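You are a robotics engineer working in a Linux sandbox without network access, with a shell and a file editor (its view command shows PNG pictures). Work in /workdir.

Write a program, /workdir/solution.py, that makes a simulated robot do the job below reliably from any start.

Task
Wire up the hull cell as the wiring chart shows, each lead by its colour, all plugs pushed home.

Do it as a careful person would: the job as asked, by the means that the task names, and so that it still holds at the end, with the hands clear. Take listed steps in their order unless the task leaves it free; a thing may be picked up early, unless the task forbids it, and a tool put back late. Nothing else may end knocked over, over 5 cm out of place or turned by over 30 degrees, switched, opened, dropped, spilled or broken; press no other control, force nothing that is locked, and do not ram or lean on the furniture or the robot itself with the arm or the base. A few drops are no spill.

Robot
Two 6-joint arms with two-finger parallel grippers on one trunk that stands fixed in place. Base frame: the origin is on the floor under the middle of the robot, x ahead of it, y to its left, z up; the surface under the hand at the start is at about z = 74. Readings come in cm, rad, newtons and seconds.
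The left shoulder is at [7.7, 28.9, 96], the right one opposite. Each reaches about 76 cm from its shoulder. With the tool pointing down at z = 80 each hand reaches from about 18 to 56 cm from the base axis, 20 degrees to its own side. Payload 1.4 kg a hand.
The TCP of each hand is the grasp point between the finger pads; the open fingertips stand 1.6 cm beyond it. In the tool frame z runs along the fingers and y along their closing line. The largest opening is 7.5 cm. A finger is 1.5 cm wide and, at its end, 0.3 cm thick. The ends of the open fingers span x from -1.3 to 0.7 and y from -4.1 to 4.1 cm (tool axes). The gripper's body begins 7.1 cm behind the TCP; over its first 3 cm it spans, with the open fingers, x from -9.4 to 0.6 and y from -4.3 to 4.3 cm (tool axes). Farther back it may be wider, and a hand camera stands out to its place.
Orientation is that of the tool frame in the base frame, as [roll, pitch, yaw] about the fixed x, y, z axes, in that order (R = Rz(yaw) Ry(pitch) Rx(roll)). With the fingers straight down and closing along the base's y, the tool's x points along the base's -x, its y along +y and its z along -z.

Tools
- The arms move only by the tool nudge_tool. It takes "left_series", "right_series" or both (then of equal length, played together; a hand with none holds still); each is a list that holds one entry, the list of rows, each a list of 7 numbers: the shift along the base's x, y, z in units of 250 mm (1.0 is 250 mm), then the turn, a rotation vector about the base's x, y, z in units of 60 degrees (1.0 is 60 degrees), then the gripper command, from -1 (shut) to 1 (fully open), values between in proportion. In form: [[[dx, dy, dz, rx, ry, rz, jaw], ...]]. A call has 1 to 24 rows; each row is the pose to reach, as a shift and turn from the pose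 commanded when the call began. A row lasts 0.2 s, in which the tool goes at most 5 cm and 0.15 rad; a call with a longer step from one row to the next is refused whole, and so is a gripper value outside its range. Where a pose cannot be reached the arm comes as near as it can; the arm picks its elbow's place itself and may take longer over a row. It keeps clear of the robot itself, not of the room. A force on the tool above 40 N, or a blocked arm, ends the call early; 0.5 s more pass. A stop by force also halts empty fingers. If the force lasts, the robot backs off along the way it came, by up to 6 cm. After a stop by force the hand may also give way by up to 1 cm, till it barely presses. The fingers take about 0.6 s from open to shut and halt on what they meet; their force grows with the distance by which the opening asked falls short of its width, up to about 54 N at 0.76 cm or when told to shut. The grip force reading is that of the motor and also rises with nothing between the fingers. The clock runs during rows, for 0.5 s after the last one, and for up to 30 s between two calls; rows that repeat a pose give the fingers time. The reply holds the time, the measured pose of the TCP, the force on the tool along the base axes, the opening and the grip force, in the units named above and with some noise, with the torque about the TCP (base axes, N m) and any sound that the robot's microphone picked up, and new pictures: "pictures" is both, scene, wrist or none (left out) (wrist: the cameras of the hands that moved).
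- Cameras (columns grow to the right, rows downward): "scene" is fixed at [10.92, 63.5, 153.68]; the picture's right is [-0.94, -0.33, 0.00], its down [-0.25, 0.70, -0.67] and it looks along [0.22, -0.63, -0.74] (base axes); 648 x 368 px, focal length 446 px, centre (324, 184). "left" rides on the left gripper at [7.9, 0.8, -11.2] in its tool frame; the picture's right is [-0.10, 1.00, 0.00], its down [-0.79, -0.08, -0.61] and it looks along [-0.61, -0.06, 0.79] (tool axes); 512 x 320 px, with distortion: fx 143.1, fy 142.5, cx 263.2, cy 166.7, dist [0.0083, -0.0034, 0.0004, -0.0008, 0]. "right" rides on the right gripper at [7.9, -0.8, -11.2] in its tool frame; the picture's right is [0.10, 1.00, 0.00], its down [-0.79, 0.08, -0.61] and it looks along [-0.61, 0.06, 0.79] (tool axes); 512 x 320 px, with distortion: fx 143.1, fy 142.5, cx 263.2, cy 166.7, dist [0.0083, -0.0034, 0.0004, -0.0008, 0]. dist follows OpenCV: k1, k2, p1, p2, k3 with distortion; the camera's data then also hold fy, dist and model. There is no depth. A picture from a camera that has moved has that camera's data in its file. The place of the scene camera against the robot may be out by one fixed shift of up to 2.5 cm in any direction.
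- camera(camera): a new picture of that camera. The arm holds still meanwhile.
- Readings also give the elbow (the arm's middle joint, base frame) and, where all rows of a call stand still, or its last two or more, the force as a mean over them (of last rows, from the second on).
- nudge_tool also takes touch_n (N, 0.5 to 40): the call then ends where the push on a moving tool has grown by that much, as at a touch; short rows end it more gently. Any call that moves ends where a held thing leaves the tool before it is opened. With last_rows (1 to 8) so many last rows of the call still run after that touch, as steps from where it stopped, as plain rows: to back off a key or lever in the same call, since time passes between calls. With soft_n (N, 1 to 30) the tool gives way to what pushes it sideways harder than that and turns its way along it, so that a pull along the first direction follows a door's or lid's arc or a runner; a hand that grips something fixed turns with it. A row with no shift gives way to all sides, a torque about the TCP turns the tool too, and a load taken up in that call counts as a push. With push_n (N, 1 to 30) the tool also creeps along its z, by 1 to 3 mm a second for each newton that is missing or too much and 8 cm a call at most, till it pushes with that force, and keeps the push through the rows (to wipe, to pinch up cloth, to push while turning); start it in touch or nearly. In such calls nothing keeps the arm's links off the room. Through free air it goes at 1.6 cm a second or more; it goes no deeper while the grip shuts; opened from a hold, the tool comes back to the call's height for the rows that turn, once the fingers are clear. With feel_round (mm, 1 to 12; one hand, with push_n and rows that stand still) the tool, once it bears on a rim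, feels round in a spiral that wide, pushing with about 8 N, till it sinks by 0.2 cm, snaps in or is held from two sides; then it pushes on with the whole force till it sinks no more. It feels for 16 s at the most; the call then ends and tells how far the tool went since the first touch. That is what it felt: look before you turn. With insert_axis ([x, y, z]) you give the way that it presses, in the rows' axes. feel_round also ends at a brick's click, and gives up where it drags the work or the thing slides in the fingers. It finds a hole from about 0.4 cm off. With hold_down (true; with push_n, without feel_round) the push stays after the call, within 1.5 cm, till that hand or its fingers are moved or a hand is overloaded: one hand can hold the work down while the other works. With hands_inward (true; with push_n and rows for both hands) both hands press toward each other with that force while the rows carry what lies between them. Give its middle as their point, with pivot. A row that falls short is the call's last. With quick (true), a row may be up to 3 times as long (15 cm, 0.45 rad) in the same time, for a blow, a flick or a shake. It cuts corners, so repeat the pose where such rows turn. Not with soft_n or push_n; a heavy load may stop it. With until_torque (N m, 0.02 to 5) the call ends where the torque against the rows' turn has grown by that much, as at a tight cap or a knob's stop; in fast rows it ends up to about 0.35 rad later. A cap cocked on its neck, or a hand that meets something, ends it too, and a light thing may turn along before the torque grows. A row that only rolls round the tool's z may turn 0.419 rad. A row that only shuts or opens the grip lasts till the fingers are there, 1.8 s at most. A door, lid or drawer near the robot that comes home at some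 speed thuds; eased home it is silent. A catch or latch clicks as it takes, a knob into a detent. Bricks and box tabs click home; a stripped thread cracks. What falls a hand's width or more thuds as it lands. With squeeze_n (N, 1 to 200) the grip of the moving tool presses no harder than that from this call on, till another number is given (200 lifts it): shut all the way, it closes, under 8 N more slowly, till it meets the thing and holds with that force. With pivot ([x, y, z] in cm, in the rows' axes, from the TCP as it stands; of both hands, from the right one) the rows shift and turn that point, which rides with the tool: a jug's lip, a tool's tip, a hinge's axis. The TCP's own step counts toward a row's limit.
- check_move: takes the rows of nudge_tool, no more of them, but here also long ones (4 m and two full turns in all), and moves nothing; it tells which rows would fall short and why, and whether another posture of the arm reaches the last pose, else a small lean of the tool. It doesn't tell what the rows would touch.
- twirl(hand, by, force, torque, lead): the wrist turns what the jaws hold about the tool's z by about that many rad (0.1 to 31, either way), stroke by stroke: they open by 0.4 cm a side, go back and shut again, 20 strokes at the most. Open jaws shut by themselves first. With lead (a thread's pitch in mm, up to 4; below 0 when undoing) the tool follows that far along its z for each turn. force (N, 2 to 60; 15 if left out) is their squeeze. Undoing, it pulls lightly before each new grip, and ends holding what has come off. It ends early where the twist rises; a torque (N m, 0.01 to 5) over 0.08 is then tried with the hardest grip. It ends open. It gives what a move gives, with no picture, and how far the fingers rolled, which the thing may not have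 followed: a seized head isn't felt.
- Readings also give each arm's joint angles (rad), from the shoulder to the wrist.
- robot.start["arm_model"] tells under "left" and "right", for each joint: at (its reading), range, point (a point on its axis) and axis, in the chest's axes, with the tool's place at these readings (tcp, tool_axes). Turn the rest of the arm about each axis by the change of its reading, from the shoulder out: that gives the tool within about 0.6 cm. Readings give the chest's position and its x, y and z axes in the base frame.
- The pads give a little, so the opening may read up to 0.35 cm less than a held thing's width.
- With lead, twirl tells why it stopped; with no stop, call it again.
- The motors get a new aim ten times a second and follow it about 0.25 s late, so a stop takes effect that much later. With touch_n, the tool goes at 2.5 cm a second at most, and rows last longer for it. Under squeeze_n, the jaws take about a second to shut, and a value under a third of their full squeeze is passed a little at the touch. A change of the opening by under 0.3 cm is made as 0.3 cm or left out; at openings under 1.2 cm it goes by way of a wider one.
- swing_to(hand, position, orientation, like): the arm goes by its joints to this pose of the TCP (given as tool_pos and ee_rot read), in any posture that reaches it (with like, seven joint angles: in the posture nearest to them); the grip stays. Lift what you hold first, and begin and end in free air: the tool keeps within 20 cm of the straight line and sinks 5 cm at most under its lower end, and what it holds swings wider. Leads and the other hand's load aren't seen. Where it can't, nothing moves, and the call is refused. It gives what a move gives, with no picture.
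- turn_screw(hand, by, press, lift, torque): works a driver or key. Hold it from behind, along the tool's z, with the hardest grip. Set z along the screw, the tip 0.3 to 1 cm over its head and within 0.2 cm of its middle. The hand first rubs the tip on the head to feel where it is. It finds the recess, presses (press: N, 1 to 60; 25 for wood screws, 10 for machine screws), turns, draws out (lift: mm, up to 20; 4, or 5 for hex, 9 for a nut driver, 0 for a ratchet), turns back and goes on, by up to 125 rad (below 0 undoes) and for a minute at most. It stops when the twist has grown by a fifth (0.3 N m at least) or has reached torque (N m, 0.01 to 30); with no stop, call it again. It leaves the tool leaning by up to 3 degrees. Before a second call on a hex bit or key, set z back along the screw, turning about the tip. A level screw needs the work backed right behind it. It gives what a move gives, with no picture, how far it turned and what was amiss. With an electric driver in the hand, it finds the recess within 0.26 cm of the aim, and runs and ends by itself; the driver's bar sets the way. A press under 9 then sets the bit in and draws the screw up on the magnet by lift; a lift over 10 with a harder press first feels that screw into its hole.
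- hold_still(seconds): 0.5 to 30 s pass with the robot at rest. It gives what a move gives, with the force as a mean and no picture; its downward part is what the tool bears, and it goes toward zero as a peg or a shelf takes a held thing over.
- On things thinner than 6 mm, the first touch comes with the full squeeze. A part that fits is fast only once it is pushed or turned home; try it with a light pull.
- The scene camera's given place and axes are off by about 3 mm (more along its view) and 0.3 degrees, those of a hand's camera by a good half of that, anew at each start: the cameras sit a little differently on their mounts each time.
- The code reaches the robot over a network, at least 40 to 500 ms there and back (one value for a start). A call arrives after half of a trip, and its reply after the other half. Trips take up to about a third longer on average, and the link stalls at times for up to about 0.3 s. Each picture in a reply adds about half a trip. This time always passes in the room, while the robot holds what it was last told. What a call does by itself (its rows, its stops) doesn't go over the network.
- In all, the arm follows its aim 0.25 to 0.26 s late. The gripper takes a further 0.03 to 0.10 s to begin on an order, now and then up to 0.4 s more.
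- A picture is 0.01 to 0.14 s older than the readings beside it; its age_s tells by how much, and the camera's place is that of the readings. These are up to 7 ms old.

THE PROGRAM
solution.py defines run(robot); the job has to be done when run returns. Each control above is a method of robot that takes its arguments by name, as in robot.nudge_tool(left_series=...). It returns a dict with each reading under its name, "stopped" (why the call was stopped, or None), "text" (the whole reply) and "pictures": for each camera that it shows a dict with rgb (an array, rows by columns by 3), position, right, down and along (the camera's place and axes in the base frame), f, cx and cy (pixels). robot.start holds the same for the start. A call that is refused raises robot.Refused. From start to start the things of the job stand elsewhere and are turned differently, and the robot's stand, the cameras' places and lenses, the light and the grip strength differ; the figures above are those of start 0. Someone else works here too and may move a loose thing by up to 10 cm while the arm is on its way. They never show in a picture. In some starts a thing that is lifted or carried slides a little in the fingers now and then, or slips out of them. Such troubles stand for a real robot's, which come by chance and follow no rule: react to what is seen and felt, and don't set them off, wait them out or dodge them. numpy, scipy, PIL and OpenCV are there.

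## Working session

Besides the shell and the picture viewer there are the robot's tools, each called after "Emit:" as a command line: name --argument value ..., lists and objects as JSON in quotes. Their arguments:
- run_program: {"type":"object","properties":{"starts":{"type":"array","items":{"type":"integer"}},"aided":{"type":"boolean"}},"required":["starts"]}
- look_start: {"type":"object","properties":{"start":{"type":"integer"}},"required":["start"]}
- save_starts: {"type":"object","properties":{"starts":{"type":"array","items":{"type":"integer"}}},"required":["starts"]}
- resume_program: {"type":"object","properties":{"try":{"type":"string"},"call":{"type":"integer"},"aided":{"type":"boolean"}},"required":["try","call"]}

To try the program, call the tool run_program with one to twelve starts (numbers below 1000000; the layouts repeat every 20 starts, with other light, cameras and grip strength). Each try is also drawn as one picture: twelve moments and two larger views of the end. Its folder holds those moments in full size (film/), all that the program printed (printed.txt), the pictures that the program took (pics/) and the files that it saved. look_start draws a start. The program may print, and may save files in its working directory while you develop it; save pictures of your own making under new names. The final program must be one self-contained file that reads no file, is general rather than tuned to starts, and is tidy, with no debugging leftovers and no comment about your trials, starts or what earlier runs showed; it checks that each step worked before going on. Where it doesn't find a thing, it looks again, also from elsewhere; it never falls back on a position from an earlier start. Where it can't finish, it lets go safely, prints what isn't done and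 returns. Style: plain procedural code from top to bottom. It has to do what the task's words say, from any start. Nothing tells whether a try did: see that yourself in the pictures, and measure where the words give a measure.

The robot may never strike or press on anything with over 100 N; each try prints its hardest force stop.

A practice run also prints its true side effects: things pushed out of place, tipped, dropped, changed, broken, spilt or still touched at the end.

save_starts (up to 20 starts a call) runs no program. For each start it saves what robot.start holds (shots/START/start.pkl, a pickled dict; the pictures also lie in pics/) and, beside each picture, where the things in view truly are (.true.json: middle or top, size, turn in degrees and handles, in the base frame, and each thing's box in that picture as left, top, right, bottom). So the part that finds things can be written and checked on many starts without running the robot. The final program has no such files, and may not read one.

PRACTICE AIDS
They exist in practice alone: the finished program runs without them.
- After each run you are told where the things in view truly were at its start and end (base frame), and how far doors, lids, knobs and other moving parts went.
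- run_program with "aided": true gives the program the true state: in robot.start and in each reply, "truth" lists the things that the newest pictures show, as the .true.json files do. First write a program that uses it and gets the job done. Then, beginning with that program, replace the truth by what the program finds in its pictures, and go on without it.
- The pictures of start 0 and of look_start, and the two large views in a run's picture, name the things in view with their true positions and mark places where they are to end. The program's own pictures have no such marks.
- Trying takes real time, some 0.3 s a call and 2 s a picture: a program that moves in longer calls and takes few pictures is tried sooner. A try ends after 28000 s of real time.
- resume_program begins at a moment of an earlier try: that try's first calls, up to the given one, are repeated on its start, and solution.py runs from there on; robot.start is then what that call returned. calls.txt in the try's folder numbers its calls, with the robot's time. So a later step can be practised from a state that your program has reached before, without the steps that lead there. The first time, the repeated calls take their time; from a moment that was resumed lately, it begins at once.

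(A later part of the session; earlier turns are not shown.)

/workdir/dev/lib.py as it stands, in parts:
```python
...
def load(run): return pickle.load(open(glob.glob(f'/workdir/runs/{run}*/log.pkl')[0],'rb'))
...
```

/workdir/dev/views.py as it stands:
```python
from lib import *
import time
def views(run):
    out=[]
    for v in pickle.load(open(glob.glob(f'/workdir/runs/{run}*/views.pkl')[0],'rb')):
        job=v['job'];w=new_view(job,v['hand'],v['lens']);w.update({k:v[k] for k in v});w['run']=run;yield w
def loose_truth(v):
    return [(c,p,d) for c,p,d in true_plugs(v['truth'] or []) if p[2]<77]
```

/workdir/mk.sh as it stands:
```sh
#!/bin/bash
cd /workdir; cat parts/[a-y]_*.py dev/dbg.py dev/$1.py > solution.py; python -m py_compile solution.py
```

```bash
cd /workdir; cat parts/h_plan.py parts/i_pick.py
```

```text
# ---------------------------------------------------------------- choosing what to do next

def new_grip(skew, tilt, lean, firm=False, back=False, high=0.0):
    """A way to take a plug. The closing fingers take out the skew; only a firm grip serves for plugging in."""
    return {"skew": skew * DEG, "tilt": tilt * DEG, "lean": lean * DEG, "firm": firm, "back": back, "high": high,
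            "opening": 3.0 + abs(skew) / 25, "bite": 0.9 if firm else 0.0,
            "cost": (skew / 25) ** 2 + abs(lean) / 10 + (0 if firm else abs(tilt) / 40 + high)}


def firm_grips():
    return [new_grip(skew, 46, lean, True) for skew in (0, 12, -12, 25, -25) for lean in (0, 15, -15)]


def shifting_grips():
    return [new_grip(skew, tilt, lean, False, back, high)
            for skew in (0, 20, -20, 40, -40) for tilt in (0, 20, -15, -30, 40) for lean in (0, 15, -15, 30, -30, 40, -40)
            for back in (False, True) for high in ((0, 0.55) if lean == 0 else (0,))]


def grasp_pose(plug, grip):
    """The tool's pose with the fingertips astride the plug, and the plug's pose in the tool once they shut."""
    spot, yaw = carry(plug, (-grip["bite"], 0, 0)), heading(plug) + grip["skew"]
    facing = yaw + np.pi * grip["back"]
    tool = hand_pose((0, 0, 0), facing, grip["tilt"], grip["lean"])
    tool = shifted(tool, spot - carry(tool, (-0.3, 0, 1.0)))
    lowest = carry(tool, np.vstack(finger_shape(2 * HALF)))[:, 2].min()
    leaning = turn((0, 0, facing)) @ turn((grip["lean"], 0, 0))
    tool = shifted(tool, leaning[:, 2] * (spot[2] - HALF + grip["high"] - lowest) / leaning[2, 2])
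    taken = pose(spot, leaning @ turn((0, 0, yaw - facing)) @ turn((0, -np.arcsin(plug[2, 0]), 0)))
    return tool, inverse(tool) @ taken @ pose((grip["bite"], 0, 0))


def lifted(tool, height, ahead=0.0):
    """The tool's pose moved up and forward within the plane between the fingers."""
    onward = np.cross(tool[:3, 1], (0, 0, 1))
    onward /= np.linalg.norm(onward)
    return shifted(tool, ahead * onward + height * np.cross(onward, tool[:3, 1]))


def can_stand(job, hand, tools, gap, margin=0.7):
    """Whether the hand can take all these poses with ease and without touching anything."""
    boxes, joints = obstacles(job, hand)[:-1], None
    if any(clearance(tool, hand_points(gap), boxes) < margin for tool in tools):
        return False
    for tool in tools:
        joints = joints_for(job, hand, tool, joints, 0.06)
        if joints is None or joints[2] < 0.35:
            return False
    return True


def hover_pose(job, hand, plug, grip):
    """A pose from which the camera looks closely and steeply down on the plug; or None."""
    for share in (0.3, 0.65, 1):
        tool = lifted(grasp_pose(plug, dict(grip, tilt=share * grip["tilt"]))[0], 8, 2)
        if can_stand(job, hand, [tool], grip["opening"]):
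            return tool
    return None


def other_things(plug, points):
    """How much there is of anything but the plug's own lead at each point, from 0 to 1; nan where it is hidden."""
    view = plug["view"]
    pixels = pixels_of(view, points)
    tone = np.max([sample(view["tone"][colour], pixels, np.nan) for colour in CHART if colour != plug["colour"]], axis=0)
    return np.where(outside(view["covers"], pixels) > 1, tone, np.nan)


def clutter(plug, grip):
    """How much of other things lies where the fingertips come down, from 0 to 1."""
    x, y, _ = carry(plug["pose"], (-grip["bite"], 0, 0))
    frame = flat_pose(x, y, TABLE + 0.4, heading(plug["pose"]) + grip["skew"])
    zone = np.array(list(itertools.product(np.linspace(-1.5, 1.0, 8), np.linspace(0.9, grip["opening"] / 2 + 0.4, 6), [0])))
    worst = max(np.nan_to_num(other_things(plug, carry(frame, zone * (1, side, 1)))).mean() for side in (1, -1))
    return min(3 * worst, 1) * (0.3 if grip["high"] else 1)


def choose_grip(job, hand, plug, grips, margin=0.7):
    """The cheapest of the grips that the hand can manage, as a step; or None."""
    misses = [miss for miss in job["misses"] if miss["hand"] == hand and not miss["socket"] and is_same(miss["plug"], plug)]
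    kinds = {(grip["skew"], grip["high"]): grip for grip in grips}
    mess = {kind: clutter(plug, grip) if "view" in plug else 0 for kind, grip in kinds.items()}
    costs = [grip["cost"] + 5 * mess[grip["skew"], grip["high"]]
             + sum(1 + (miss["grip"] == grip) for miss in misses if miss["grip"]["firm"] == grip["firm"]) for grip in grips]
    for k in np.argsort(costs, kind="stable"):
        tool = grasp_pose(plug["pose"], grips[k])[0]
        if can_stand(job, hand, [tool, lifted(tool, 5)], grips[k]["opening"], margin):
            hover = hover_pose(job, hand, plug["pose"], grips[k])
            if hover is not None:
                return {"cost": costs[k], "hand": hand, "plug": plug, "grip": grips[k], "hover": hover, "socket": None}
    return None


def socket_cost(job, hand, socket):
    """How awkward it is for the hand to push a plug into the socket; None if it can't."""
    held = grasp_pose(flat_pose(0, 0, TABLE + HALF, 0), firm_grips()[0])[1]
    joints = None
    for place in ((-6.5, 0, 3), (-2.1, 0, -2), (1, 0, 0)):
        joints = joints_for(job, hand, seated_pose(job, socket) @ pose(place) @ inverse(held), joints, 0.1)
        if joints is None or joints[2] < 0.7:
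            return None
    return 3 * max(1.3 - joints[2], 0) + 1.5 * sum((miss["hand"], miss["socket"]) == (hand, socket) for miss in job["misses"])


def socket_costs(job, colour):
    costs = {(hand, socket): socket_cost(job, hand, socket) for hand in HANDS for socket in free_sockets(job, colour)}
    return {key: cost for key, cost in costs.items() if cost is not None}


def crowding(job, plug, socket):
    """How near to the loops of the finished leads the lead's other plug will come to lie."""
    others = [other for other in job["loose"] if other["colour"] == plug["colour"] and other is not plug]
    span = [seated_pose(job, taken)[1, 3] for taken in job["plugged"]]
    if not others or not span:
        return 0
    y, reach = seated_pose(job, socket)[1, 3], LEAD_LENGTH[plug["colour"]] - 6
    end = np.clip(others[0]["pose"][1, 3], y - reach, y + reach)
    return np.clip(8 - max(end - max(span), min(span) - end), 0, 12) / 5


def plugging_steps(job, plug, sockets, margin=0.7):
    """For each hand the best way to take the plug straight to a socket; sockets holds what each costs."""
    steps, natural = [], free_sockets(job, plug["colour"])[0 if plug["pose"][1, 0] > 0 else -1]
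    for hand in HANDS:
        costs = [(cost + 2.5 * (socket != natural), socket) for (by, socket), cost in sockets.items() if by == hand]
        step = choose_grip(job, hand, plug, firm_grips(), margin) if costs else None
        if step:
            steps.append(dict(step, socket=min(costs)[1], cost=step["cost"] + min(costs)[0], grip_cost=step["cost"]))
    return steps


def steps_for(job, plug, sockets):
    """The ways to plug it in or, where it can't be gripped well as it lies, to shift it first."""
    steps = plugging_steps(job, plug, sockets)
    best = min(steps, key=lambda step: step["grip_cost"], default={"cost": 0, "grip_cost": np.inf})
    price = 2.5 + job["leads"][plug["colour"]]["shifts"]
    if best["grip_cost"] > price:
        price += max(best["cost"] - best["grip_cost"], 0)
        shifts = [choose_grip(job, hand, plug, shifting_grips()) for hand in HANDS]
        steps += [dict(step, cost=step["cost"] + price) for step in shifts if step]
    return [dict(step, sockets=sockets) for step in steps]


def clearing_steps(job, step):
    """The ways to shift a plug that would be hard to get at once the step's socket is taken."""
    return [clearing for plug in job["loose"]
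            if step["socket"] and plug is not step["plug"] and is_under(job, plug["pose"], step["socket"])
            and sum(is_same(miss["plug"], plug) for miss in job["misses"]) < 3 for clearing in steps_for(job, plug, {})]


def is_under(job, frame, socket):
    ahead, side, _ = carry(inverse(socket_pose(job["state"], socket)), frame[:3, 3])
    return ahead > -9 and abs(side) < 5


def anchor_of(job, colour):
    """Where the cord leaves the lead's other plug if that is plugged in, or None."""
    taken = [socket for socket in CHART[colour] if socket in job["plugged"]]
    return carry(seated_pose(job, taken[0]), (-BODY - SLEEVE - 2, 0, 0)) if taken else None


def place_for(job, step):
    """The tool's pose for laying the plug on a clear spot, if possible one where it can be gripped firmly."""
    hand, plug, grip = step["hand"], step["plug"], step["grip"]
    anchor, now, sockets = anchor_of(job, plug["colour"]), plug["pose"], socket_costs(job, plug["colour"])
    patch, places = np.array(list(itertools.product(np.linspace(-3, 3, 9), np.linspace(-3, 3, 9), [-0.4]))), []
    for x, y, swing in itertools.product(range(24, 49, 3), now[1, 3] + np.arange(-15, 16, 3), (0, 30, -30, 60, -60, 90, -90)):
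        frame = flat_pose(x, y, TABLE + HALF, heading(now) + swing * DEG)
        slack = np.inf if anchor is None else LEAD_LENGTH[plug["colour"]] - np.linalg.norm(carry(frame, (-6, 0, 0)) - anchor)
        if abs(y) < 33 and distance_between(frame, now) > 4 and slack > 9 and not any(is_under(job, frame, socket) for socket in SOCKETS):
            busy = np.nan_to_num(other_things(plug, carry(frame, patch)), nan=0.1).mean()
            backward = max((now[:3, 3] - frame[:3, 3]) @ now[:3, 0], 0)
            places.append(((distance_between(frame, now) + backward) / 10 + abs(swing) / 60 + 20 * busy, frame))
    best = (np.inf, None)
    for cost, frame in sorted(places, key=lambda place: place[0])[:300]:
        tool = grasp_pose(frame @ flat_pose(0, 0, 0, -grip["skew"]), grip)[0]
        if cost < best[0] and can_stand(job, hand, [tool, lifted(tool, 7)], grip["opening"], 1.5):
            steps = plugging_steps(job, {"colour": plug["colour"], "pose": frame}, sockets, 2.5)
            cost += min([0.5 * step["grip_cost"] for step in steps], default=3 + abs(frame[0, 3] - 33) / 5)
            best = min(best, (cost, tool), key=lambda entry: entry[0])
    if best[1] is None:
        raise Trouble("there is no place for the plug")
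    return best[1]


def leads_in_order(job):
    """The unfinished leads. One that is begun comes first, then those that lie nearest to the devices,
    so that cords are drawn over one another as little as may be. One that keeps failing has to wait."""
    def rank(colour):
        xs = [plug["pose"][0, 3] for plug in job["loose"] if plug["colour"] == colour]
        misses = sum(miss["plug"]["colour"] == colour for miss in job["misses"])
        return misses // 5, len(free_sockets(job, colour)), -np.mean(xs or [0])

    return sorted((colour for colour in CHART if free_sockets(job, colour)), key=rank)


def plan(job):
    """The next step: a plug, a hand, a grip and, unless it is only to be shifted, a socket. None if there is none."""
    for colour in leads_in_order(job):
        sockets, steps = socket_costs(job, colour), []
        for plug in job["loose"]:
            for step in steps_for(job, plug, sockets) if plug["colour"] == colour else []:
                step["cost"] += 10 * max(0.7 - plug["share"], 0) + (crowding(job, plug, step["socket"]) if step["socket"] else 1)
                steps.append(step)
        if steps:
            best = min(steps, key=lambda step: step["cost"])
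            return min(clearing_steps(job, best), key=lambda step: step["cost"], default=best)
    return None


# ---------------------------------------------------------------- picking a plug up and putting it down

def touch_down(job, hand, tool):
    """Lower the fingertips gently from just above till they rest on the table."""
    arm = job["arms"][hand]
    joints = joints_for(job, hand, tool, arm["joints"], 0)
    if joints is None:
        raise Trouble("a pose is out of reach")
    shake(job, hand, joints + arm["droop"], 15, 9)


def go_to_plug(job, step):
    """See the plug from close by. Returns the step as it is best done then, or None if this hand is not to do it."""
    hand, plug = step["hand"], step["plug"]
    park(job, OTHER[hand])
    job["arms"][hand]["opening"] = step["grip"]["opening"]
    if distance_between(tool_pose(job, hand), step["hover"]) > 4:
        rise(job, hand)
    travel(job, hand, step["hover"])
    forget(job, plug)
    found = [other for other in note_plugs(job, look(job, hand)) if other["colour"] == plug["colour"]]
    if not any(is_same(other, plug) for other in found):
        job["decoys"].append(plug)
    near = min(found, key=lambda other: other["range"], default=None)
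    if near is None or near["range"] > CLOSE:
        return None
    steps = steps_for(job, near, step["sockets"])
    best = min(steps, key=lambda step: step["cost"] + 1.5 * (step["hand"] != hand), default=None)
    return best if best and best["hand"] == hand else None


def see_lying(job, hand, plug):
    """The plug's pose as seen with the fingertips just above it."""
    view = without_shadows(look(job, hand))
    shifts = itertools.product([0], np.arange(-0.9, 0.91, 0.3), np.arange(-0.6, 0.61, 0.3))
    start = best_start(view, plug["colour"], plug["pose"], shifts, view["covers"])
    close = fit_plug(view, plug["colour"], start, plug["doubt"] + doubt(0.1, 0.3, 0.25, 0.02, 0.02, 0.03), view["covers"])
    note("close", close and (close["share"], (inverse(plug["pose"]) @ close["pose"])[:3, 3], close["pose"][:3, 3]))
    if close is None or close["share"] < 0.35:
        forget(job, plug)
        raise Trouble("the plug isn't where it was")
    return close["pose"]


def pick(job, step):
    """Take the plug that the hand hovers over, and lift it."""
    hand, plug, grip = step["hand"], step["plug"], step["grip"]
    arm, tool = job["arms"][hand], grasp_pose(plug["pose"], grip)[0]
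    above = 2.0 + grip["opening"] / 2 * abs(np.sin(grip["lean"]))
    arm["opening"] = grip["opening"]
    travel(job, hand, lifted(tool, 5))
    slide(job, hand, lifted(tool, above + 0.2))
    tool, held = grasp_pose(see_lying(job, hand, plug), grip)
    settle(job, hand, lifted(tool, above), 0.3)
    touch_down(job, hand, lifted(tool, 0.0 if grip["high"] else -0.25))
    error = difference(tool, tool_pose(job, hand))[:3]
    set_fingers(job, hand, 0)
    forget(job, plug)
    say("gripped", error, arm["gap"], job["reply"][hand + "_grip_force"])
    if not 1.0 < arm["gap"] < (1.55 if grip["firm"] else 1.75):
        set_fingers(job, hand, grip["opening"])
        raise Trouble("the fingers didn't shut on the plug alone")
    arm["held"] = {"colour": plug["colour"], "grip": held @ pose(error @ (tool @ held)[:3, :3] * (1, 0, 0.7)), "anchor": anchor_of(job, plug["colour"]),
                   "range": LEAD_LENGTH[plug["colour"]] - 4, "from": tool}
    job["leads"][plug["colour"]]["searches"] = 0
    rise(job, hand, 83 if grip["firm"] else 81)
    check_hold(job, hand)


def check_hold(job, hand):
    if job["arms"][hand]["gap"] < 0.9:
        raise Trouble("the plug has slipped out")


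def see_held(job, view):
    """Measure how the held plug sits in the fingers."""
    held = job["arms"][view["hand"]]["held"]
    frame, fits = view["tool"] @ held["grip"], []
    start = best_start(view, held["colour"], frame, [(0, 0, lift) for lift in np.arange(-0.9, 0.61, 0.15)], [])
    across = 0.01 if held["colour"] == "black" else 0.06    # black doesn't show against the fingers
    for pitch in np.array([0, 8, -8, 16, -16]) * DEG:
        fit = fit_plug(view, held["colour"], start @ pose((0, 0, 0), turn((0, pitch, 0))), doubt(0.1, across, 0.2, 0.02, 0.015, 0.01), [])
        if fit:
            fits.append((fit["share"] - abs(pitch), fit["pose"]))
    if not fits:
        raise Trouble("the held plug is not to be seen")
    change = inverse(frame) @ max(fits, key=lambda fit: fit[0])[1]
    say("held", np.array([fit[0] for fit in fits]), change[:3, 3], turn_vector(change[:3, :3]) / DEG)
    held["grip"] = held["grip"] @ change


def put_down(job, hand, tool):
    """Lay the held plug on the table with the hand at this pose."""
    arm = job["arms"][hand]
    travel(job, hand, lifted(tool, 5))
    check_hold(job, hand)
    slide(job, hand, lifted(tool, 1.8))
    touch_down(job, hand, lifted(tool, 0.1))
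    set_fingers(job, hand, 3.2)
    job["leads"][arm["held"]["colour"]]["lost at"] = tool[:2, 3]
    arm["held"] = None
    slide(job, hand, lifted(tool, 9))
    note_plugs(job, look(job, hand))
```

```bash
cd /workdir; cat parts/j_insert.py parts/k_run.py dev/dbg.py dev/full.py dev/x8.py
```

```text
# ---------------------------------------------------------------- pushing a plug home

def plugging_pose(job, hand, socket, place):
    """The tool's pose when the held plug lies along the socket's axis, at place from its seat."""
    return seated_pose(job, socket) @ pose(place) @ inverse(job["arms"][hand]["held"]["grip"])


def pin_place(job, hand, socket):
    """How far the held plug's pin is from where it is when seated, in the device's axes."""
    plug = inverse(seated_pose(job, socket)) @ tool_pose(job, hand) @ job["arms"][hand]["held"]["grip"]
    return carry(plug, (BODY + PIN, 0, 0)) - (BODY + PIN, 0, 0)


def press(job, hand, socket, place, force, rows=12):
    """Aim the joints so that with the pin at place they give just that force, and the plug stays straight."""
    arm = job["arms"][hand]
    joints = joints_for(job, hand, plugging_pose(job, hand, socket, place), arm["joints"], 0)
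    if joints is None:
        raise Trouble("the socket is out of reach")
    tool, slope = jacobian(arm, joints)
    force, lever = seated_pose(job, socket)[:3, :3] @ force, carry(tool @ arm["held"]["grip"], (BODY, 0, 0)) - tool[:3, 3]
    torque = slope.T @ np.r_[force, np.cross(lever, force)] / 100
    shake(job, hand, joints + arm["droop"] + torque / STIFFNESS, rows, 2)
    check_hold(job, hand)
    return pin_place(job, hand, socket)


def loosen_device(job, device, shift, swing):
    """Allow for the device having moved by about this much."""
    part = device_part(device)
    job["covariance"][part, part] += doubt(shift, shift, swing)


def sight_socket(job, hand, socket):
    """Look at the socket; if it isn't where it was, search for its device."""
    device = SOCKETS[socket][0]
    view = look(job, hand)
    if socket not in view["sighting"][3]:
        loosen_device(job, device, 0.7, 5 * DEG)
        view["sighting"] = sight_sockets(job, view)
    if socket not in view["sighting"][3] and search_device(view, device) is not None:
        loosen_device(job, device, 6, 20 * DEG)
        view["sighting"] = sight_sockets(job, view, [device])
    return view


def standing_back(job, hand, socket, side, height):
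    """The tool's pose with the pin some way before the socket, as far as the robot's deck leaves room."""
    for back in (6.4, 5.5, 4.7, 4.0, 3.4):
        tool = plugging_pose(job, hand, socket, (-back, side, height))
        if deck_clearance(job, hand, tool) > 1.2:
            break
    return tool


def line_up(job, hand, socket):
    """Bring the pin just before the socket, seeing both in one picture on the way."""
    if np.linalg.norm(pin_place(job, hand, socket)) < 3:
        slide(job, hand, standing_back(job, hand, socket, 0, 0))
    rings = set()
    for side in (0, 0, 4, -4):
        before = seated_pose(job, socket)
        if distance_between(tool_pose(job, hand), standing_back(job, hand, socket, side, 0)) > 2:
            travel(job, hand, standing_back(job, hand, socket, side, 3))
        slide(job, hand, standing_back(job, hand, socket, side, -0.5 - 1.2 * bool(rings)))
        check_hold(job, hand)
        view = sight_socket(job, hand, socket)
        see_held(job, view)
        rings = set(view["sighting"][3]) | {None}
        if rings & set(sockets_of(SOCKETS[socket][0])) and distance_between(before, seated_pose(job, socket)) < 1.5:
            break
    else:
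        raise Trouble("the socket is not to be seen")
    settle(job, hand, plugging_pose(job, hand, socket, (-PIN - 1.2, 0, -2.0)), 0.5)
    view = look(job, hand)
    see_held(job, view)
    say("lined up", socket in rings, socket in view["sighting"][3], len(view["sighting"][3]))
    settle(job, hand, plugging_pose(job, hand, socket, (-PIN - 1.0, 0, 0)), 0.25)


def likeliest_spot(tried, spread):
    """Where the hole most likely is, given where the pin has stood on the panel."""
    spots = np.array(list(itertools.product(np.arange(-0.7, 0.71, 0.05), repeat=2)))
    chance = np.exp(-0.5 * ((spots / spread) ** 2).sum(1))
    for spot in tried:
        chance *= 1 - 0.9 * np.exp(-0.5 * ((spots - spot) ** 2).sum(1) / 0.15 ** 2)
    return spots[chance.argmax()]


def has_snapped(job):
    return "snap" in str(job["reply"].get("heard"))


def find_hole(job, hand, socket):
    """Rub the pin lightly over the panel till a firmer push makes it sink in.

    Returns how deep the panel's face lies if it did, or else None.
    """
    tried, target, lead, face = [], np.zeros(2), np.zeros(2), np.inf
    place = press(job, hand, socket, (0.3 - PIN, 0, 0), (1, 0, 0))
    for _ in range(12):
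        lead = np.clip(lead + 0.6 * (target - place[1:]), -0.6, 0.6)
        place = press(job, hand, socket, (place[0] + 0.2, *(target + lead)), (1, 0, 0))
        pushed = press(job, hand, socket, place + (0.2, 0, 0), (10, 0, 0), 8)
        face = min(face, place[0])
        note("rub", target, lead, place, pushed)
        if pushed[0] - face > 0.5:
            say("entered", len(tried), place, pushed)
            return face
        tried.append(place[1:])
        target = likeliest_spot(tried, 0.2)
    return None


def push_home(job, hand, socket, face):
    """Push harder and harder till the plug snaps in. Bearing down as well keeps a light device from sliding."""
    start = place = pin_place(job, hand, socket)
    for force in (13, 17, 20, 23, 26, 29, 32, 35, 38):
        if has_snapped(job) or not 0.35 + force / 60 < place[0] - face + 0.1 < 2.6:
            break
        place = press(job, hand, socket, (place[0] + 0.2, *start[1:]), (force, 0, -min(force - 9, 14)), 6)
        note("push", force, place)
    say("snap" if has_snapped(job) else "NO snap", force, place[0] - face)
    return has_snapped(job)


def plug_in(job, hand, socket):
    """Carry the held plug to the socket, push it home and let go of it."""
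    arm = job["arms"][hand]
    for _ in range(2):
        line_up(job, hand, socket)
        face = find_hole(job, hand, socket)
        home = face is not None and push_home(job, hand, socket, face)
        loosen_device(job, SOCKETS[socket][0], 0.1, 0.7 * DEG)
        place = press(job, hand, socket, pin_place(job, hand, socket) - (0.3, 0, 0), (0, 0, 0), 6)
        if home:
            set_fingers(job, hand, 3.0)
            arm["held"] = None
            job["plugged"].add(socket)
            slide(job, hand, shifted(tool_pose(job, hand), seated_pose(job, socket)[:3, :3] @ (-3, 0, 5)))
            return
        for force in (6, 9, 12, 15):
            if face is not None and place[0] > face - 0.3:
                place = press(job, hand, socket, place - (0.3, 0, 0), (-force, 0, 0), 6)
    raise Trouble("the plug won't go in")


# ---------------------------------------------------------------- the job

def free_hand(job, hand):
    """After a step that failed: lay down what the hand still holds, and lift the hand clear."""
    arm = job["arms"][hand]
    for last in (False, False, True):
        try:
            tool = tool_pose(job, hand)
            if arm["held"] and clearance(tool, hand_points(2 * HALF), device_boxes(job)) < 4:
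                slide(job, hand, shifted(tool, (-5, 0, 1)))
            if arm["held"] and arm["gap"] > 0.9 and not last:
                rise(job, hand, 82)
                put_down(job, hand, arm["held"]["from"])
            elif arm["held"]:
                job["leads"][arm["held"]["colour"]]["lost at"] = tool[:2, 3]
                arm["held"] = None
                set_fingers(job, hand, 3.2)
            rise(job, hand)
            return
        except Trouble as trouble:
            print("While freeing the", hand, "hand:", trouble)


def take_step(job, step):
    hand, colour, socket = step["hand"], step["plug"]["colour"], None
    try:
        closer = go_to_plug(job, step)
        if closer is None:
            return
        step = closer
        tell(step)
        place = None if step["socket"] else place_for(job, step)
        pick(job, step)
        mark(job, "picked")
        socket = step["socket"]
        if socket:
            plug_in(job, hand, socket)
            for plug in [plug for plug in job["loose"] if plug["colour"] == colour]:    # the cord has moved it
                forget(job, plug)
        else:
            job["leads"][colour]["shifts"] += 1
            put_down(job, hand, place)
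    except Trouble as trouble:
        say("TROUBLE", trouble)
        job["misses"].append(dict(step, socket=socket))
        free_hand(job, hand)


def check_plugs(job):
    """Look at the plugs in their sockets, and strike out those that are not there."""
    unseen = set(job["plugged"])
    body = np.array(list(itertools.product((-1.3, -0.7, -0.1), (-0.3, 0.3), [0])))
    for (ahead, side), device in itertools.product(((-7, 0), (-9, 7), (-9, -7)), DEVICES):
        if unseen & set(sockets_of(device)):
            frame = device_pose(job["state"], device) @ pose((ahead, side, 14))
            view = look_from(job, hand_for(job, frame[1, 3]), hand_pose(frame[:3, 3], heading(frame), 5 * DEG))
            if view:
                view = without_shadows(dict(view, covers=hand_covers(view)))
                for socket in sorted(unseen):
                    points = carry(seated_pose(job, socket), body)
                    tone = sample(view["tone"][SOCKETS[socket][1]], pixels_of(view, points)).mean()
                    note("check", socket, tone, in_sight(job, view, points, 32).all())
                    if tone > 0.6 and in_sight(job, view, points, 32).all():
                        unseen.remove(socket)
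    job["plugged"] -= unseen
    say("checked", unseen)


def wire_up(job):
    """Plug in lead after lead, searching for a plug wherever one is missing."""
    for _ in range(60):
        mark(job, "step")
        if not leads_in_order(job):
            check_plugs(job)
            if not leads_in_order(job):
                return
        colours = leads_in_order(job)
        missing = [colour for colour in colours if is_missing(job, colour) and job["leads"][colour]["searches"] < 8]
        urgent = colours[0] in missing and job["leads"][colours[0]]["searches"] < 4 and len(free_sockets(job, colours[0])) == 1
        step = None if urgent else plan(job)
        if step:
            tell(step)
            take_step(job, step)
        elif missing:
            say("search", missing, urgent)
            search_table(job, missing[:1] if urgent else missing)
        else:
            return


# ---------------------------------------------------------------- debugging
import pickle, time, traceback, sys, copy
np.set_printoptions(precision=2, suppress=True, linewidth=220)
LOG = {"f": None, "n": 0, "replies": [], "job": None, "marks": [], "views": [], "limit": 1150}
def fmt(a): return [("%.2f" % x if isinstance(x, (float, np.floating)) else x) for x in a]
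def note(*a):
    if LOG["f"] is None: LOG["f"] = open("notes.txt", "w")
    print("[%d]" % LOG["n"], *fmt(a), file=LOG["f"], flush=True)
def say(*a): note("*", *a)
def loud(*a): say(*a); print("[%d]" % LOG["n"], *fmt(a))
def tell(step):
    g = step["grip"]; p = step["plug"]
    say("STEP", p["colour"], p["pose"][:2, 3], round(heading(p["pose"]) / DEG), step["hand"], step["socket"] or "shift", "skew/tilt/lean", [round(g[k] / DEG) for k in ("skew", "tilt", "lean")], "back" * g["back"], "high" * (g["high"] > 0), "clutter", clutter(p, g), "cost", step["cost"], "share", p["share"], "r", round(p["range"]))
def slim(job):
    j = copy.deepcopy({k: v for k, v in job.items() if k not in ("robot", "reply", "loose", "decoys", "misses")})
    for k in ("loose", "decoys"): j[k] = [dict(p, view=p["view"]["n"]) for p in job[k]]
    j["misses"] = [dict(m, plug=dict(m["plug"], view=None)) for m in job["misses"]]
    return j
def mark(job, name):
    LOG["marks"].append((LOG["n"], name, slim(job))); note("mark", name, "cpu", round(time.process_time()))
    if name == "step" and job["reply"]["time"] > LOG["limit"] and len(job["plugged"]) < 8: raise TimeUp()
class TimeUp(Exception): pass
def seen(job, view):
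    view["n"] = LOG["n"]
    LOG["views"].append(dict({k: v for k, v in view.items() if k not in ("tone", "level", "bright", "green")}, job=slim(job), truth=LOG["replies"][-1][2].get("truth")))
class Spy:
    def __init__(self, robot): self.r = robot; self.start = robot.start; self.Refused = robot.Refused; LOG["replies"].append(("start", {}, dict(robot.start)))
    def __getattr__(self, name):
        def call(**kw):
            r = getattr(self.r, name)(**kw); LOG["n"] += 1
            LOG["replies"].append((name, kw, dict(r)))
            if name == "nudge_tool":
                h = "left" if "left_series" in kw else "right"
                note("   ", h[0], len(kw[h + "_series"][0]), "t", r["time"], r[h + "_tool_pos"], "F", r[h + "_ft_force"], "gap", r[h + "_finger_gap"], r[h + "_grip_force"], r["stopped"] or "", r.get("heard") or "")
            return r
        return call
def dump():
    pickle.dump([(a, b, {k: v for k, v in r.items() if k != "pictures" or a == "start"}) for a, b, r in LOG["replies"]], open("log.pkl", "wb"))
    pickle.dump(LOG["marks"], open("marks.pkl", "wb")); pickle.dump(LOG["views"], open("views.pkl", "wb"))
def revive(job, v):
    w = new_view(job, v["hand"], v["lens"]); w.update({k: v[k] for k in v if k not in ("job",)}); return w
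def restore(robot, run, call):
    import glob
    d = glob.glob(f"/workdir/runs/{run}*")[0]
    job = [m[2] for m in pickle.load(open(d + "/marks.pkl", "rb")) if m[0] == call][-1]
    LOG["views"] = [v for v in pickle.load(open(d + "/views.pkl", "rb")) if v["n"] <= call]; V = {v["n"]: v for v in LOG["views"]}
    for p in job["loose"]: p["view"] = without_shadows(revive(job, V[p["view"]]))
    for p in job["decoys"]: p["view"] = {"n": 0}
    job["robot"] = Spy(robot); LOG["n"] = call
    if "left_tool_pos" in robot.start: take_in(job, robot.start)
    return job
def brief(job):
    L = open("notes.txt").read().split("\n")
    loud("plugged", len(job["plugged"]), "steps", sum("gripped" in l for l in L), "cpu", round(time.process_time()), [l.split("TROUBLE ")[1][:28] for l in L if "TROUBLE" in l][:8])

def run(robot):
    job = new_job(Spy(robot))
    try:
        survey(job); say("devices", job["state"][18:])
        wire_up(job)
        for hand in HANDS: park(job, hand)
    except TimeUp: loud("time is up")
    except Exception: loud(traceback.format_exc()[-600:])
    finally: dump(); brief(job)

def true_plug(job, hand):
    r = job["robot"].camera(camera=hand); held = job["arms"][hand]["held"]; f = tool_pose(job, hand) @ held["grip"]; c = held["colour"]
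    T = r["truth"]; t = min([t for t in T if t["name"] == c + " plug"], key=lambda t: np.linalg.norm(t["centre"] - f[:3, 3]))
    e = min(np.array([l for l in T if l["name"] == c + " lead"][0]["corners"]), key=lambda e: np.linalg.norm(e - t["centre"]))
    d = [x for x in T if x["name"] == "rectifier"]
    if d: LOG["dev"] = d[0]
    d = LOG["dev"]; a = np.radians(d["yaw"] + 90); F = flat_pose(d["centre"][0] - 8 * np.cos(a), d["centre"][1] - 8 * np.sin(a), 78.2, a)
    return t["tilt"] - 90, carry(inverse(F), t["centre"]) - (-1.5, SOCKETS[LOG["socket"]][2], 0), carry(inverse(F), e) - (-4.4, SOCKETS[LOG["socket"]][2], 0), d["centre"][:2]
def wrench_now(job, hand, socket):
    arm, r = job["arms"][hand], job["reply"]
    J = jacobian(arm, arm["joints"])[1]; J[:3] /= 100; tau = J.T @ np.r_[r[hand + "_ft_force"], r[hand + "_moment"]]
    return -np.linalg.solve(LOG["J"].T, tau)
def pin_jacobian(job, hand, socket):
    arm = job["arms"][hand]; T = tool_pose(job, hand); pin = carry(T @ arm["held"]["grip"], (BODY + 1.0, 0, 0))
    J = jacobian(arm, arm["joints"] + job["state"][arm_part(hand)][:6])[1]; J[:3] += np.cross(J[3:].T, pin - T[:3, 3]).T; J[:3] /= 100
    R = seated_pose(job, socket)[:3, :3]; LOG["J"] = block_diag(R.T, R.T) @ J
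def twist(job, hand, base, p, y):
    c = pose((BODY + 1.0, 0, 0)); job["arms"][hand]["held"]["grip"] = base @ c @ pose((0, 0, 0), turn((0, -p * DEG, -y * DEG))) @ inverse(c)
def rec(job, hand, socket, *a, pic=False):
    say("R", *a, "W", wrench_now(job, hand, socket), "pin", pin_place(job, hand, socket), "SNAP" * has_snapped(job), *(("true", *true_plug(job, hand)) if pic else ()))
def closed(job, hand, want, wiggle):
    arm = job["arms"][hand]; J = LOG["J"]
    middle = arm["aim"] + J.T @ (want - wrench_now(job, hand, None)) / STIFFNESS
    if wiggle:
        drive(job, hand, [middle + J.T @ (0, 0, 0, 0, wiggle * np.cos(a), wiggle * np.sin(a)) / STIFFNESS for a in np.arange(10) * 2 * np.pi / 5])
        if has_snapped(job): return
    shake(job, hand, middle, 6, 1)
def pull_out(job, hand, socket):
    for f in (0, 8, 12, 15, 18, 21, 24):
        closed(job, hand, np.array([-f, 0, -min(f / 3, 5), 0, 0, 0]), 0.4 * (f > 0)); rec(job, hand, socket, "pull", f)
        if f and wrench_now(job, hand, socket)[0] > -f + 5 and pin_place(job, hand, socket)[0] < -2.2: break
    job["arms"][hand]["droop"] *= 0.5
def run(robot):
    job = new_job(Spy(robot))
    try:
        survey(job); search_table(job, ["blue", "red"]); job["loose"] = [p for p in job["loose"] if p["colour"] in ("red", "blue")]
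        steps = [s for p in job["loose"] for s in steps_for(job, p, {k: v for k, v in socket_costs(job, p["colour"]).items() if SOCKETS[k[1]][0] == "rectifier"}) if s["socket"] and p["pose"][1, 0] > 0]
        step = go_to_plug(job, min(steps, key=lambda s: s["cost"])); tell(step); pick(job, step)
        hand, socket = step["hand"], step["socket"]; LOG["socket"] = socket; held = job["arms"][hand]["held"]
        rng = np.random.default_rng(int(abs(job["state"][18] * 1e3)))
        errs = [(0, 0), (0, 0), (0, 0), (4, 0), (-4, 0), (8, 0), (-8, 0), (0, 2.5), (0, -2.5), (0, 5), (0, -5)]
        for k, (p, y) in enumerate([(0, 0)] + [errs[i] for i in rng.permutation(len(errs))]):
            if job["reply"]["time"] > 900: break
            try:
                line_up(job, hand, socket)
                t = true_plug(job, hand)[0]; f = tool_pose(job, hand) @ held["grip"]; e = t - np.arcsin(f[2, 0]) / DEG
                twist(job, hand, held["grip"], e, 0); base = held["grip"]; twist(job, hand, base, p, y)
                mode = ["nodown", "down", "closed"][(k + int(job["state"][19] * 0 + len(socket))) % 3]
                say("TRIAL", k, mode, p, y, "pitch error was", e)
                settle(job, hand, plugging_pose(job, hand, socket, (-PIN - 1.0, 0, 0)), 0.25); pin_jacobian(job, hand, socket)
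                face = find_hole(job, hand, socket)
                if face is None: say("no hole"); continue
                start = place = press(job, hand, socket, pin_place(job, hand, socket) + (0.2, 0, 0), (12, 0, 0), 6); rec(job, hand, socket, "in", pic=True)
                if k == 0:
                    for p, y in ((0, 0), (0, 2), (0, 4), (0, 0), (0, -2), (0, -4), (0, 0), (3, 0), (6, 0), (0, 0), (-3, 0), (-6, 0), (0, 0)):
                        twist(job, hand, base, p, y); press(job, hand, socket, start, (5, 0, 0), 7); rec(job, hand, socket, "sweep", p, y, pic=True)
                done = has_snapped(job)
                for force in (14, 17, 20, 23, 26):
                    if done: break
                    if mode == "closed": closed(job, hand, np.array([force * 0.75, 0, -min(force - 9, 14) * 0.7, 0, 0, 0]), 0)
                    else: place = press(job, hand, socket, (place[0] + 0.2, *start[1:]), (force, 0, -min(force - 9, 14) * (mode == "down")), 6)
                    done = has_snapped(job); rec(job, hand, socket, mode, force, pic=done or force == 26)
                    if pin_place(job, hand, socket)[0] > 1.2: break
                for w in (0.3, 0.5, 0.8):
                    if done or pin_place(job, hand, socket)[0] > 1.2: break
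                    closed(job, hand, np.array([18, 0, -6, 0, 0, 0]), w); done = has_snapped(job); rec(job, hand, socket, "wiggle", w, pic=done or w == 0.8)
                pull_out(job, hand, socket); held["grip"] = base
                loosen_device(job, "rectifier", 0.3, 1.5 * DEG)
            except Trouble as t: say("TROUBLE", t); loosen_device(job, "rectifier", 0.3, 1.5 * DEG)
    except Exception: loud(traceback.format_exc()[-600:])
    finally: dump()
```

```bash
cd /workdir; ./mk.sh full; cat dev/t21.py dev/ed.py dev/n.sh; ls runs | tail -12; python dev/t21.py 2>&1 | head -40 | cut -c1-420
```

```text
from lib import *
import collections
for d in sorted(glob.glob('/workdir/runs/02[2-9]*/log.pkl')):
    L=pickle.load(open(d,'rb'))
    for n,(a,kw,r) in enumerate(L):
        for k in r:
            if 'out of reach' in k: print(d.split('/')[3],n,k[:5],r[k][:150],r[k.split()[0]+'_joint angles'])
def sub(f,a,b):
    import glob
    f=glob.glob('/workdir/parts/'+f+'*')[0];s=open(f).read();assert s.count(a)==1,(f,a,s.count(a));open(f,'w').write(s.replace(a,b))
#!/bin/bash
# n.sh RUN from to
awk -v a=$2 -v b=$3 '{n=substr($1,2)+0; if(n>=a&&n<=b)print}' /workdir/runs/$1*/notes.txt | grep -v -E "absorb|\] plug |\] search|\] mark|${4:-\] lag}" | sed -E 's/ +/ /g; s/ t [0-9.]+//; s/stopped in row/STOP/' | cut -c1-${5:-125}
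025_start14
025_start6
026_start14
026_start6
027_start10
027_start2
027_start3
027_start7
028_start10
028_start14
028_start4
028_start6
027_start2 84 left  row 9 (row 9: the arm would meet the robot's body; short by 0.7 cm and 0.035 rad) [0.833, 0.183, 0.0, 2.449, 0.134, 2.286, 1.0]
027_start2 145 left  row 11 (row 11: the arm would meet the robot's body; short by 0.7 cm and 0.07 rad) [0.663, 0.014, 0.0, 2.606, 0.199, 2.321, 1.114]
027_start2 146 left  row 13 (row 13: joint 6 at its end (1 is at the shoulder); short by 0.8 cm and 0.087 rad) [0.185, 0.298, 0.0, 2.354, 0.836, 2.3, 2.042]
027_start2 147 left  row 1 (row 1: joint 6 at its end (1 is at the shoulder); short by 0.8 cm and 0.052 rad) [0.136, 0.298, 0.0, 2.34, 0.845, 2.3, 2.044]
027_start2 149 left  row 1 (row 1: joint 6 at its end (1 is at the shoulder); short by 1.0 cm and 0.07 rad) [0.077, 0.298, 0.0, 2.314, 0.878, 2.295, 2.049]
```

```bash
cd /workdir; python - <<'E'
import pickle,glob,collections
C=collections.Counter()
for d in sorted(glob.glob('runs/02[4-8]*')):
    try: L=pickle.load(open(d+'/log.pkl','rb'))
    except Exception as e: continue
    for n,(a,kw,r) in enumerate(L):
        if r.get('heard'): C[str(r['heard'])]+=1
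        if r.get('stopped'): C['STOP '+str(r['stopped'])[:200]]+=1
        for k in r:
            if not k.startswith(('left_','right_')): C['key '+k[:100]]+=1
for k,v in C.items(): print(v,k)
E
cat dev/u3.py; cat dev/lib.py | head -60
```

```text
4379 key stopped
4379 key text
3468 key time
3468 key chest position
3468 key chest axes
4379 key truth
15 key pictures
15 key arm_model
1470 key right joints allow a turn about the tool's z of
1983 key left joints allow a turn about the tool's z of
911 key taken
1 STOP stopped in row 13 (left hand): the force on the tool passed its limit at 40 N (the readings are from after the stop); the commanded pose is now the measured one
1993 key stops so far
2 key stopped in row 13 (left hand)
41 snap
51 key heard
1 STOP stopped in row 3 (right hand): the force on the tool passed its limit at 40 N (the readings are from after the stop); the commanded pose is now the measured one
1 key stopped in row 3 (right hand)
1 STOP stopped in row 17 (left hand): the force on the tool passed its limit at 40 N (the readings are from after the stop); the commanded pose is now the measured one
1 key stopped in row 17 (left hand)
1 STOP stopped in row 16 (right hand): the force on the tool passed its limit at 58 N (the readings are from after the stop); the commanded pose is now the measured one
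1 key stopped in row 16 (right hand)
1 STOP stopped in row 14 (right hand): the force on the tool passed its limit at 40 N (the readings are from after the stop); the commanded pose is now the measured one
1 key stopped in row 14 (right hand)
2 STOP stopped in row 12 (right hand): the force on the tool passed its limit at 40 N (the readings are from after the stop); the commanded pose is now the measured one
3 key stopped in row 12 (right hand)
1 STOP stopped in row 13 (left hand): the held thing left the tool; the commanded pose is now the measured one
1 STOP stopped in row 7 (left hand): the force on the tool passed its limit at 40 N (the readings are from after the stop); the commanded pose is now the measured one
4 key stopped in row 7 (left hand)
1 STOP stopped in row 8 (left hand): the force on the tool passed its limit at 40 N (the readings are from after the stop); the commanded pose is now the measured one
5 key stopped in row 8 (left hand)
1 STOP stopped in row 11 (left hand): the force on the tool passed its limit at 51 N (the readings are from after the stop); the commanded pose is now the measured one
1 key stopped in row 11 (left hand)
1 STOP stopped in row 10 (left hand): the force on the tool passed its limit at 49 N (the readings are from after the stop); the commanded pose is now the measured one
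1 key stopped in row 10 (left hand)
5 key left hand out of reach, approached as far as the arm can
2 STOP stopped in row 2 (left hand): the force on the tool passed its limit at 40 N (the readings are from after the stop); the commanded pose is now the measured one
2 key stopped in row 2 (left hand)
1 STOP stopped in row 7 (left hand): the held thing left the tool; the commanded pose is now the measured one
4 STOP stopped in row 8 (left hand): the arm was blocked; the commanded pose is now the measured one
1 STOP stopped in row 1 (right hand): the force on the tool passed its limit at 40 N (the readings are from after the stop); the commanded pose is now the measured one
1 key stopped in row 1 (right hand)
1 thud
8 STOP stopped in row 12 (left hand): the arm was blocked; the commanded pose is now the measured one
8 key stopped in row 12 (left hand)
9 pop
4 STOP stopped in row 5 (left hand): the force on the tool passed its limit at 40 N (the readings are from after the stop); the commanded pose is now the measured one
6 key stopped in row 5 (left hand)
2 STOP stopped in row 3 (left hand): the force on the tool passed its limit at 40 N (the readings are from after the stop); the commanded pose is now the measured one
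2 key stopped in row 3 (left hand)
1 STOP stopped in row 7 (left hand): the force on the tool passed its limit at 43 N (the readings are from after the stop); the commanded pose is now the measured one
1 STOP stopped in row 7 (left hand): the force on the tool passed its limit at 45 N (the readings are from after the stop); the commanded pose is now the measured one
1 STOP stopped in row 5 (left hand): the force on the tool passed its limit at 44 N (the readings are from after the stop); the commanded pose is now the measured one
1 STOP stopped in row 6 (left hand): the force on the tool passed its limit at 44 N (the readings are from after the stop); the commanded pose is now the measured one
1 key stopped in row 6 (left hand)
1 STOP stopped in row 5 (left hand): the force on the tool passed its limit at 48 N (the readings are from after the stop); the commanded pose is now the measured one
1 STOP stopped in row 4 (left hand): the force on the tool passed its limit at 40 N (the readings are from after the stop); the commanded pose is now the measured one
1 key stopped in row 4 (left hand)
1 STOP stopped in row 12 (right hand): the arm was blocked; the commanded pose is now the measured one
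1 STOP stopped in row 8 (right hand): the arm was blocked; the commanded pose is now the measured one
1 key stopped in row 8 (right hand)
1 STOP stopped in row 11 (right hand): the arm was blocked; the commanded pose is now the measured one
1 key stopped in row 11 (right hand)
from views import *
import collections,lib
S=collections.Counter();miss=[];fp=[];t0=time.time();n=0
N=[];lib.note=lambda *a:N.append(a) if a[0]=='plug' else 0
def why(c,p):return ' '.join('%.2f/%.2f/%.2f'%(a[3],a[4] or 0,a[5] or 0) for a in N if a[1]==c and np.linalg.norm(a[2][:2]-p[:2])<3)
def det(v):
    N.clear()
    job=v['job'];job["loose"]=[];job["decoys"]=[];note_plugs(job,v);return job['loose']
for run in sys.argv[1:]:
    for v in views(run):
        job=v['job']
        if len(job['found'])<3 or v['n']<=31 or job['arms'][v['hand']]['held'] or v['tool'][2,3]<80:continue
        found=det(v);v=without_shadows(v);T=loose_truth(v);n+=1
        for c,p,d in T:
            r=np.linalg.norm(p-v['camera'][:3,3])
            if not in_sight(job,v,p[None],34)[0]:continue
            f=[q for q in found if q['colour']==c and np.linalg.norm(q['pose'][:2,3]-p[:2])<1.5+r/20]
            S[c,'near' if r<24 else 'far',bool(f)]+=1
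            if not f:miss.append((v,c,p,r));print('miss',run[4:],v['n'],c,round(r),why(c,p)) if r<30 else 0
        for q in found:
            if not any(c==q['colour'] and np.linalg.norm(q['pose'][:2,3]-p[:2])<1.5+q['range']/20 for c,p,d in T):fp.append((v,q['colour'],q['pose'][:3,3],q['range'],q['pose']));S[q['colour'],'fp']+=1;print('fp',run[4:],v['n'],q['colour'],round(q['range']),q['pose'][:2,3],why(q['colour'],q['pose'][:3,3]))
print(sorted(S.items()),n,(time.time()-t0)/n)
def pic(v,c,p,r,f=None):
    px=pixels_of(v,p).astype(int)
    return label(draw(v,outlines(v,f,plug_shape()) if f is not None else [],[px],box=(px[0]-32,px[1]-24,px[0]+32,px[1]+24),s=3),'%s %d %s r%d'%(v['run'][9:],v['n'],c,r))
def thin(L):
    out=[]
    for m in L:
        if sum(o[0]['run']==m[0]['run'] and o[1]==m[1] and np.linalg.norm(o[2]-m[2])<2 and (o[3]<24)==(m[3]<24) for o in out)<2:out.append(m)
    return out
if miss:sheet([pic(*m) for m in thin(sorted(miss,key=lambda m:m[3]))[:42]],7,'/workdir/tmp/a.png')
if fp:sheet([pic(*m) for m in thin(fp)[:42]],7,'/workdir/tmp/b.png')
import glob,pickle,sys,types,numpy as np,cv2
np.set_printoptions(precision=2,suppress=True,linewidth=200)
src=''.join(open(f).read() for f in sorted(glob.glob('/workdir/parts/[a-y]_*.py')))
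def note(*a):pass
exec(compile(src,'parts','exec'),globals())
def load(run): return pickle.load(open(glob.glob(f'/workdir/runs/{run}*/log.pkl')[0],'rb'))
def job_of(start): return new_job(types.SimpleNamespace(start=start))
def shot(i): return pickle.load(open(f'/workdir/shots/{i}/start.pkl','rb'))
def draw(view,polys,pts=(),box=None,s=5,size=50,gamma=.8):
    P=np.vstack(polys) if len(polys) else None
    if box is None:c=P.mean(0).astype(int);box=(c[0]-size,c[1]-size*3//4,c[0]+size,c[1]+size*3//4)
    x0,y0,x1,y1=box
    a=cv2.copyMakeBorder(view['lens']['rgb'][...,::-1].copy(),200,200,200,200,0)[y0+200:y1+200,x0+200:x1+200]
    a=cv2.resize((255*(a/255.)**gamma).astype(np.uint8),None,fx=s,fy=s,interpolation=cv2.INTER_CUBIC)
    for p in polys:cv2.polylines(a,[np.round(((p-[x0,y0]+.5)*s-.5)*8).astype(np.int32)],True,(0,255,0),1,cv2.LINE_AA,3)
    for p in pts:cv2.circle(a,tuple(np.round((p-[x0,y0]+.5)*s-.5).astype(int).tolist()),1,(255,0,255),-1)
    return np.ascontiguousarray(a[::-1,::-1])
def label(a,t):cv2.putText(a,t,(3,13),0,.45,(255,0,255),1);return a
def sheet(ims,cols,f='/workdir/tmp/a.png'):
    ims=list(ims)
    while len(ims)%cols:ims.append(ims[0]*0)
    cv2.imwrite(f,np.vstack([np.hstack(ims[i:i+cols]) for i in range(0,len(ims),cols)]))
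from kin import things
FACE={'rectifier':8,'hull cell':6,'ammeter':5.5}
def true_device(t):
    a=np.radians(t['yaw']+90);return np.array([t['centre'][0]-FACE[t['name']]*np.cos(a),t['centre'][1]-FACE[t['name']]*np.sin(a),wrapped(a)])
def true_plugs(T):
    out=[]
    for t in T:
        if 'plug' in t['name']:
            c=t['name'].split()[0];ld=[l for l in T if l['name']==c+' lead']
            if not ld:continue
            e=min(np.array(ld[0]['corners']),key=lambda e:np.linalg.norm(e-t['centre']));d=np.array(t['centre'])-e;d/=np.linalg.norm(d)
            out.append((c,np.array(t['centre'])-.1*d,d))
    return out
```

```bash
cd /workdir; python - <<'E'
import pickle,glob
L=pickle.load(open(glob.glob('runs/027_start2*/log.pkl')[0],'rb'))
for n in (84,145,146):
    r=L[n][2]; print(n,len(L[n][1]['left_series'][0]),r['stopped']); print('\n'.join(l[:260] for l in r['text'].split('\n') if not l.startswith(('right','chest','truth')))[:1300]); print()
E
bash dev/n.sh 027_start2 80 90; sed -n 1,40p dev/views.py
```

```text
84 10 None
time: 202.8
left_tool_pos: [32.17, 13.26, 81.8]
left_ee_rot: [3.112, 0.793, -2.845]
left_ft_force: [-0.8, 3.0, 2.5]
left_moment: [0.06, -0.03, 0.06]
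left_finger_gap: 1.3
left_grip_force: 53.1
left_joint angles: [0.833, 0.183, 0.0, 2.449, 0.134, 2.286, 1.0]
left_elbow: [10.61, 24.99, 122.01]
left hand out of reach, approached as far as the arm can: row 9 (row 9: the arm would meet the robot's body; short by 0.7 cm and 0.035 rad)
left joints allow a turn about the tool's z of: [0.0, -1.047]

145 14 None
time: 375.0
left_tool_pos: [30.88, 21.32, 82.43]
left_ee_rot: [3.14, 0.804, -2.564]
left_ft_force: [2.2, -2.9, -0.8]
left_moment: [0.08, 0.02, 0.05]
left_finger_gap: 1.32
left_grip_force: 52.4
left_joint angles: [0.663, 0.014, 0.0, 2.606, 0.199, 2.321, 1.114]
left_elbow: [7.88, 28.49, 122.4]
left hand out of reach, approached as far as the arm can: row 11 (row 11: the arm would meet the robot's body; short by 0.7 cm and 0.07 rad)
left joints allow a turn about the tool's z of: [0.0, -0.873]

146 14 None
time: 378.6
left_tool_pos: [28.0, 34.2, 80.71]
left_ee_rot: [3.117, 0.794, -1.428]
left_ft_force: [-2.9, 0.7, 0.3]
left_moment: [0.07, 0.0, -0.06]
left_finger_gap: 1.32
left_grip_force: 52.8
left_joint angles: [0.185, 0.298, 0.0, 2.354, 0.836, 2.3, 2.042]
left_elbow: [15.61, 28.21, 121.2]
left hand out of reach, approached as far as the arm can: row 13 (row 13: joint 6 at its end (1 is at the shoulder); short by 0.8 cm and 0.087 rad)
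left joints allow a turn about the tool's z of: [4.363, 0.0]

[80] l 15 [35.16, 28.69, 77.59] F [0.1, -0.1, -1.7] gap 3.05 0.00 
[80] settle left [0.1 0.03 0.11] [ 0.67 -1.92 -0.91 0.83 0.18 -0.21]
[81] l 17 [35.36, 28.56, 75.56] F [0.3, -1.7, -0.4] gap 3.05 0.00 
[82] l 3 [35.35, 28.58, 75.56] F [0.8, -0.9, -0.5] gap 1.30 52.40 
[82] * gripped [-0.09 0.1 0.15] 1.30 52.40
[83] l 5 [35.16, 28.65, 82.98] F [0.7, 0.5, -1.7] gap 1.30 53.30 
[84] l 10 [32.17, 13.26, 81.8] F [-0.8, 3.0, 2.5] gap 1.30 53.10 
[85] l 3 [32.36, 12.96, 78.52] F [1.4, -2.1, 1.6] gap 1.30 53.70 
[86] * held [0.52 0.16 0.34] [0.02 0.02 0.11] [-0.59 -1.33 0.75]
[87] l 4 [36.26, 14.63, 76.97] F [-2.9, 2.4, 1.0] gap 1.30 53.20 
[88] l 15 [36.17, 14.61, 77.07] F [-0.5, -0.1, 0.9] gap 1.30 52.90 
[88] settle left [ 0.02 -0.92 0.08] [ 10.86 1.03 -2.95 -11.6 -5.08 -12. ]
[89] l 15 [36.12, 13.92, 77.06] F [-0.8, 0.4, -0.2] gap 1.30 53.60 
[89] settle left [ 0.04 -0.33 0.09] [ 11.96 0.35 -4.03 -15.14 -7.62 -12. ]
[90] * held [0.61 0.45 0.3 ] [ 0. -0.02 0.07] [-0.44 2.64 0.15]
[90] * lined up True True 5
from lib import *
import time
def views(run):
    out=[]
    for v in pickle.load(open(glob.glob(f'/workdir/runs/{run}*/views.pkl')[0],'rb')):
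        job=v['job'];w=new_view(job,v['hand'],v['lens']);w.update({k:v[k] for k in v});w['run']=run;yield w
def loose_truth(v):
    return [(c,p,d) for c,p,d in true_plugs(v['truth'] or []) if p[2]<77]
```

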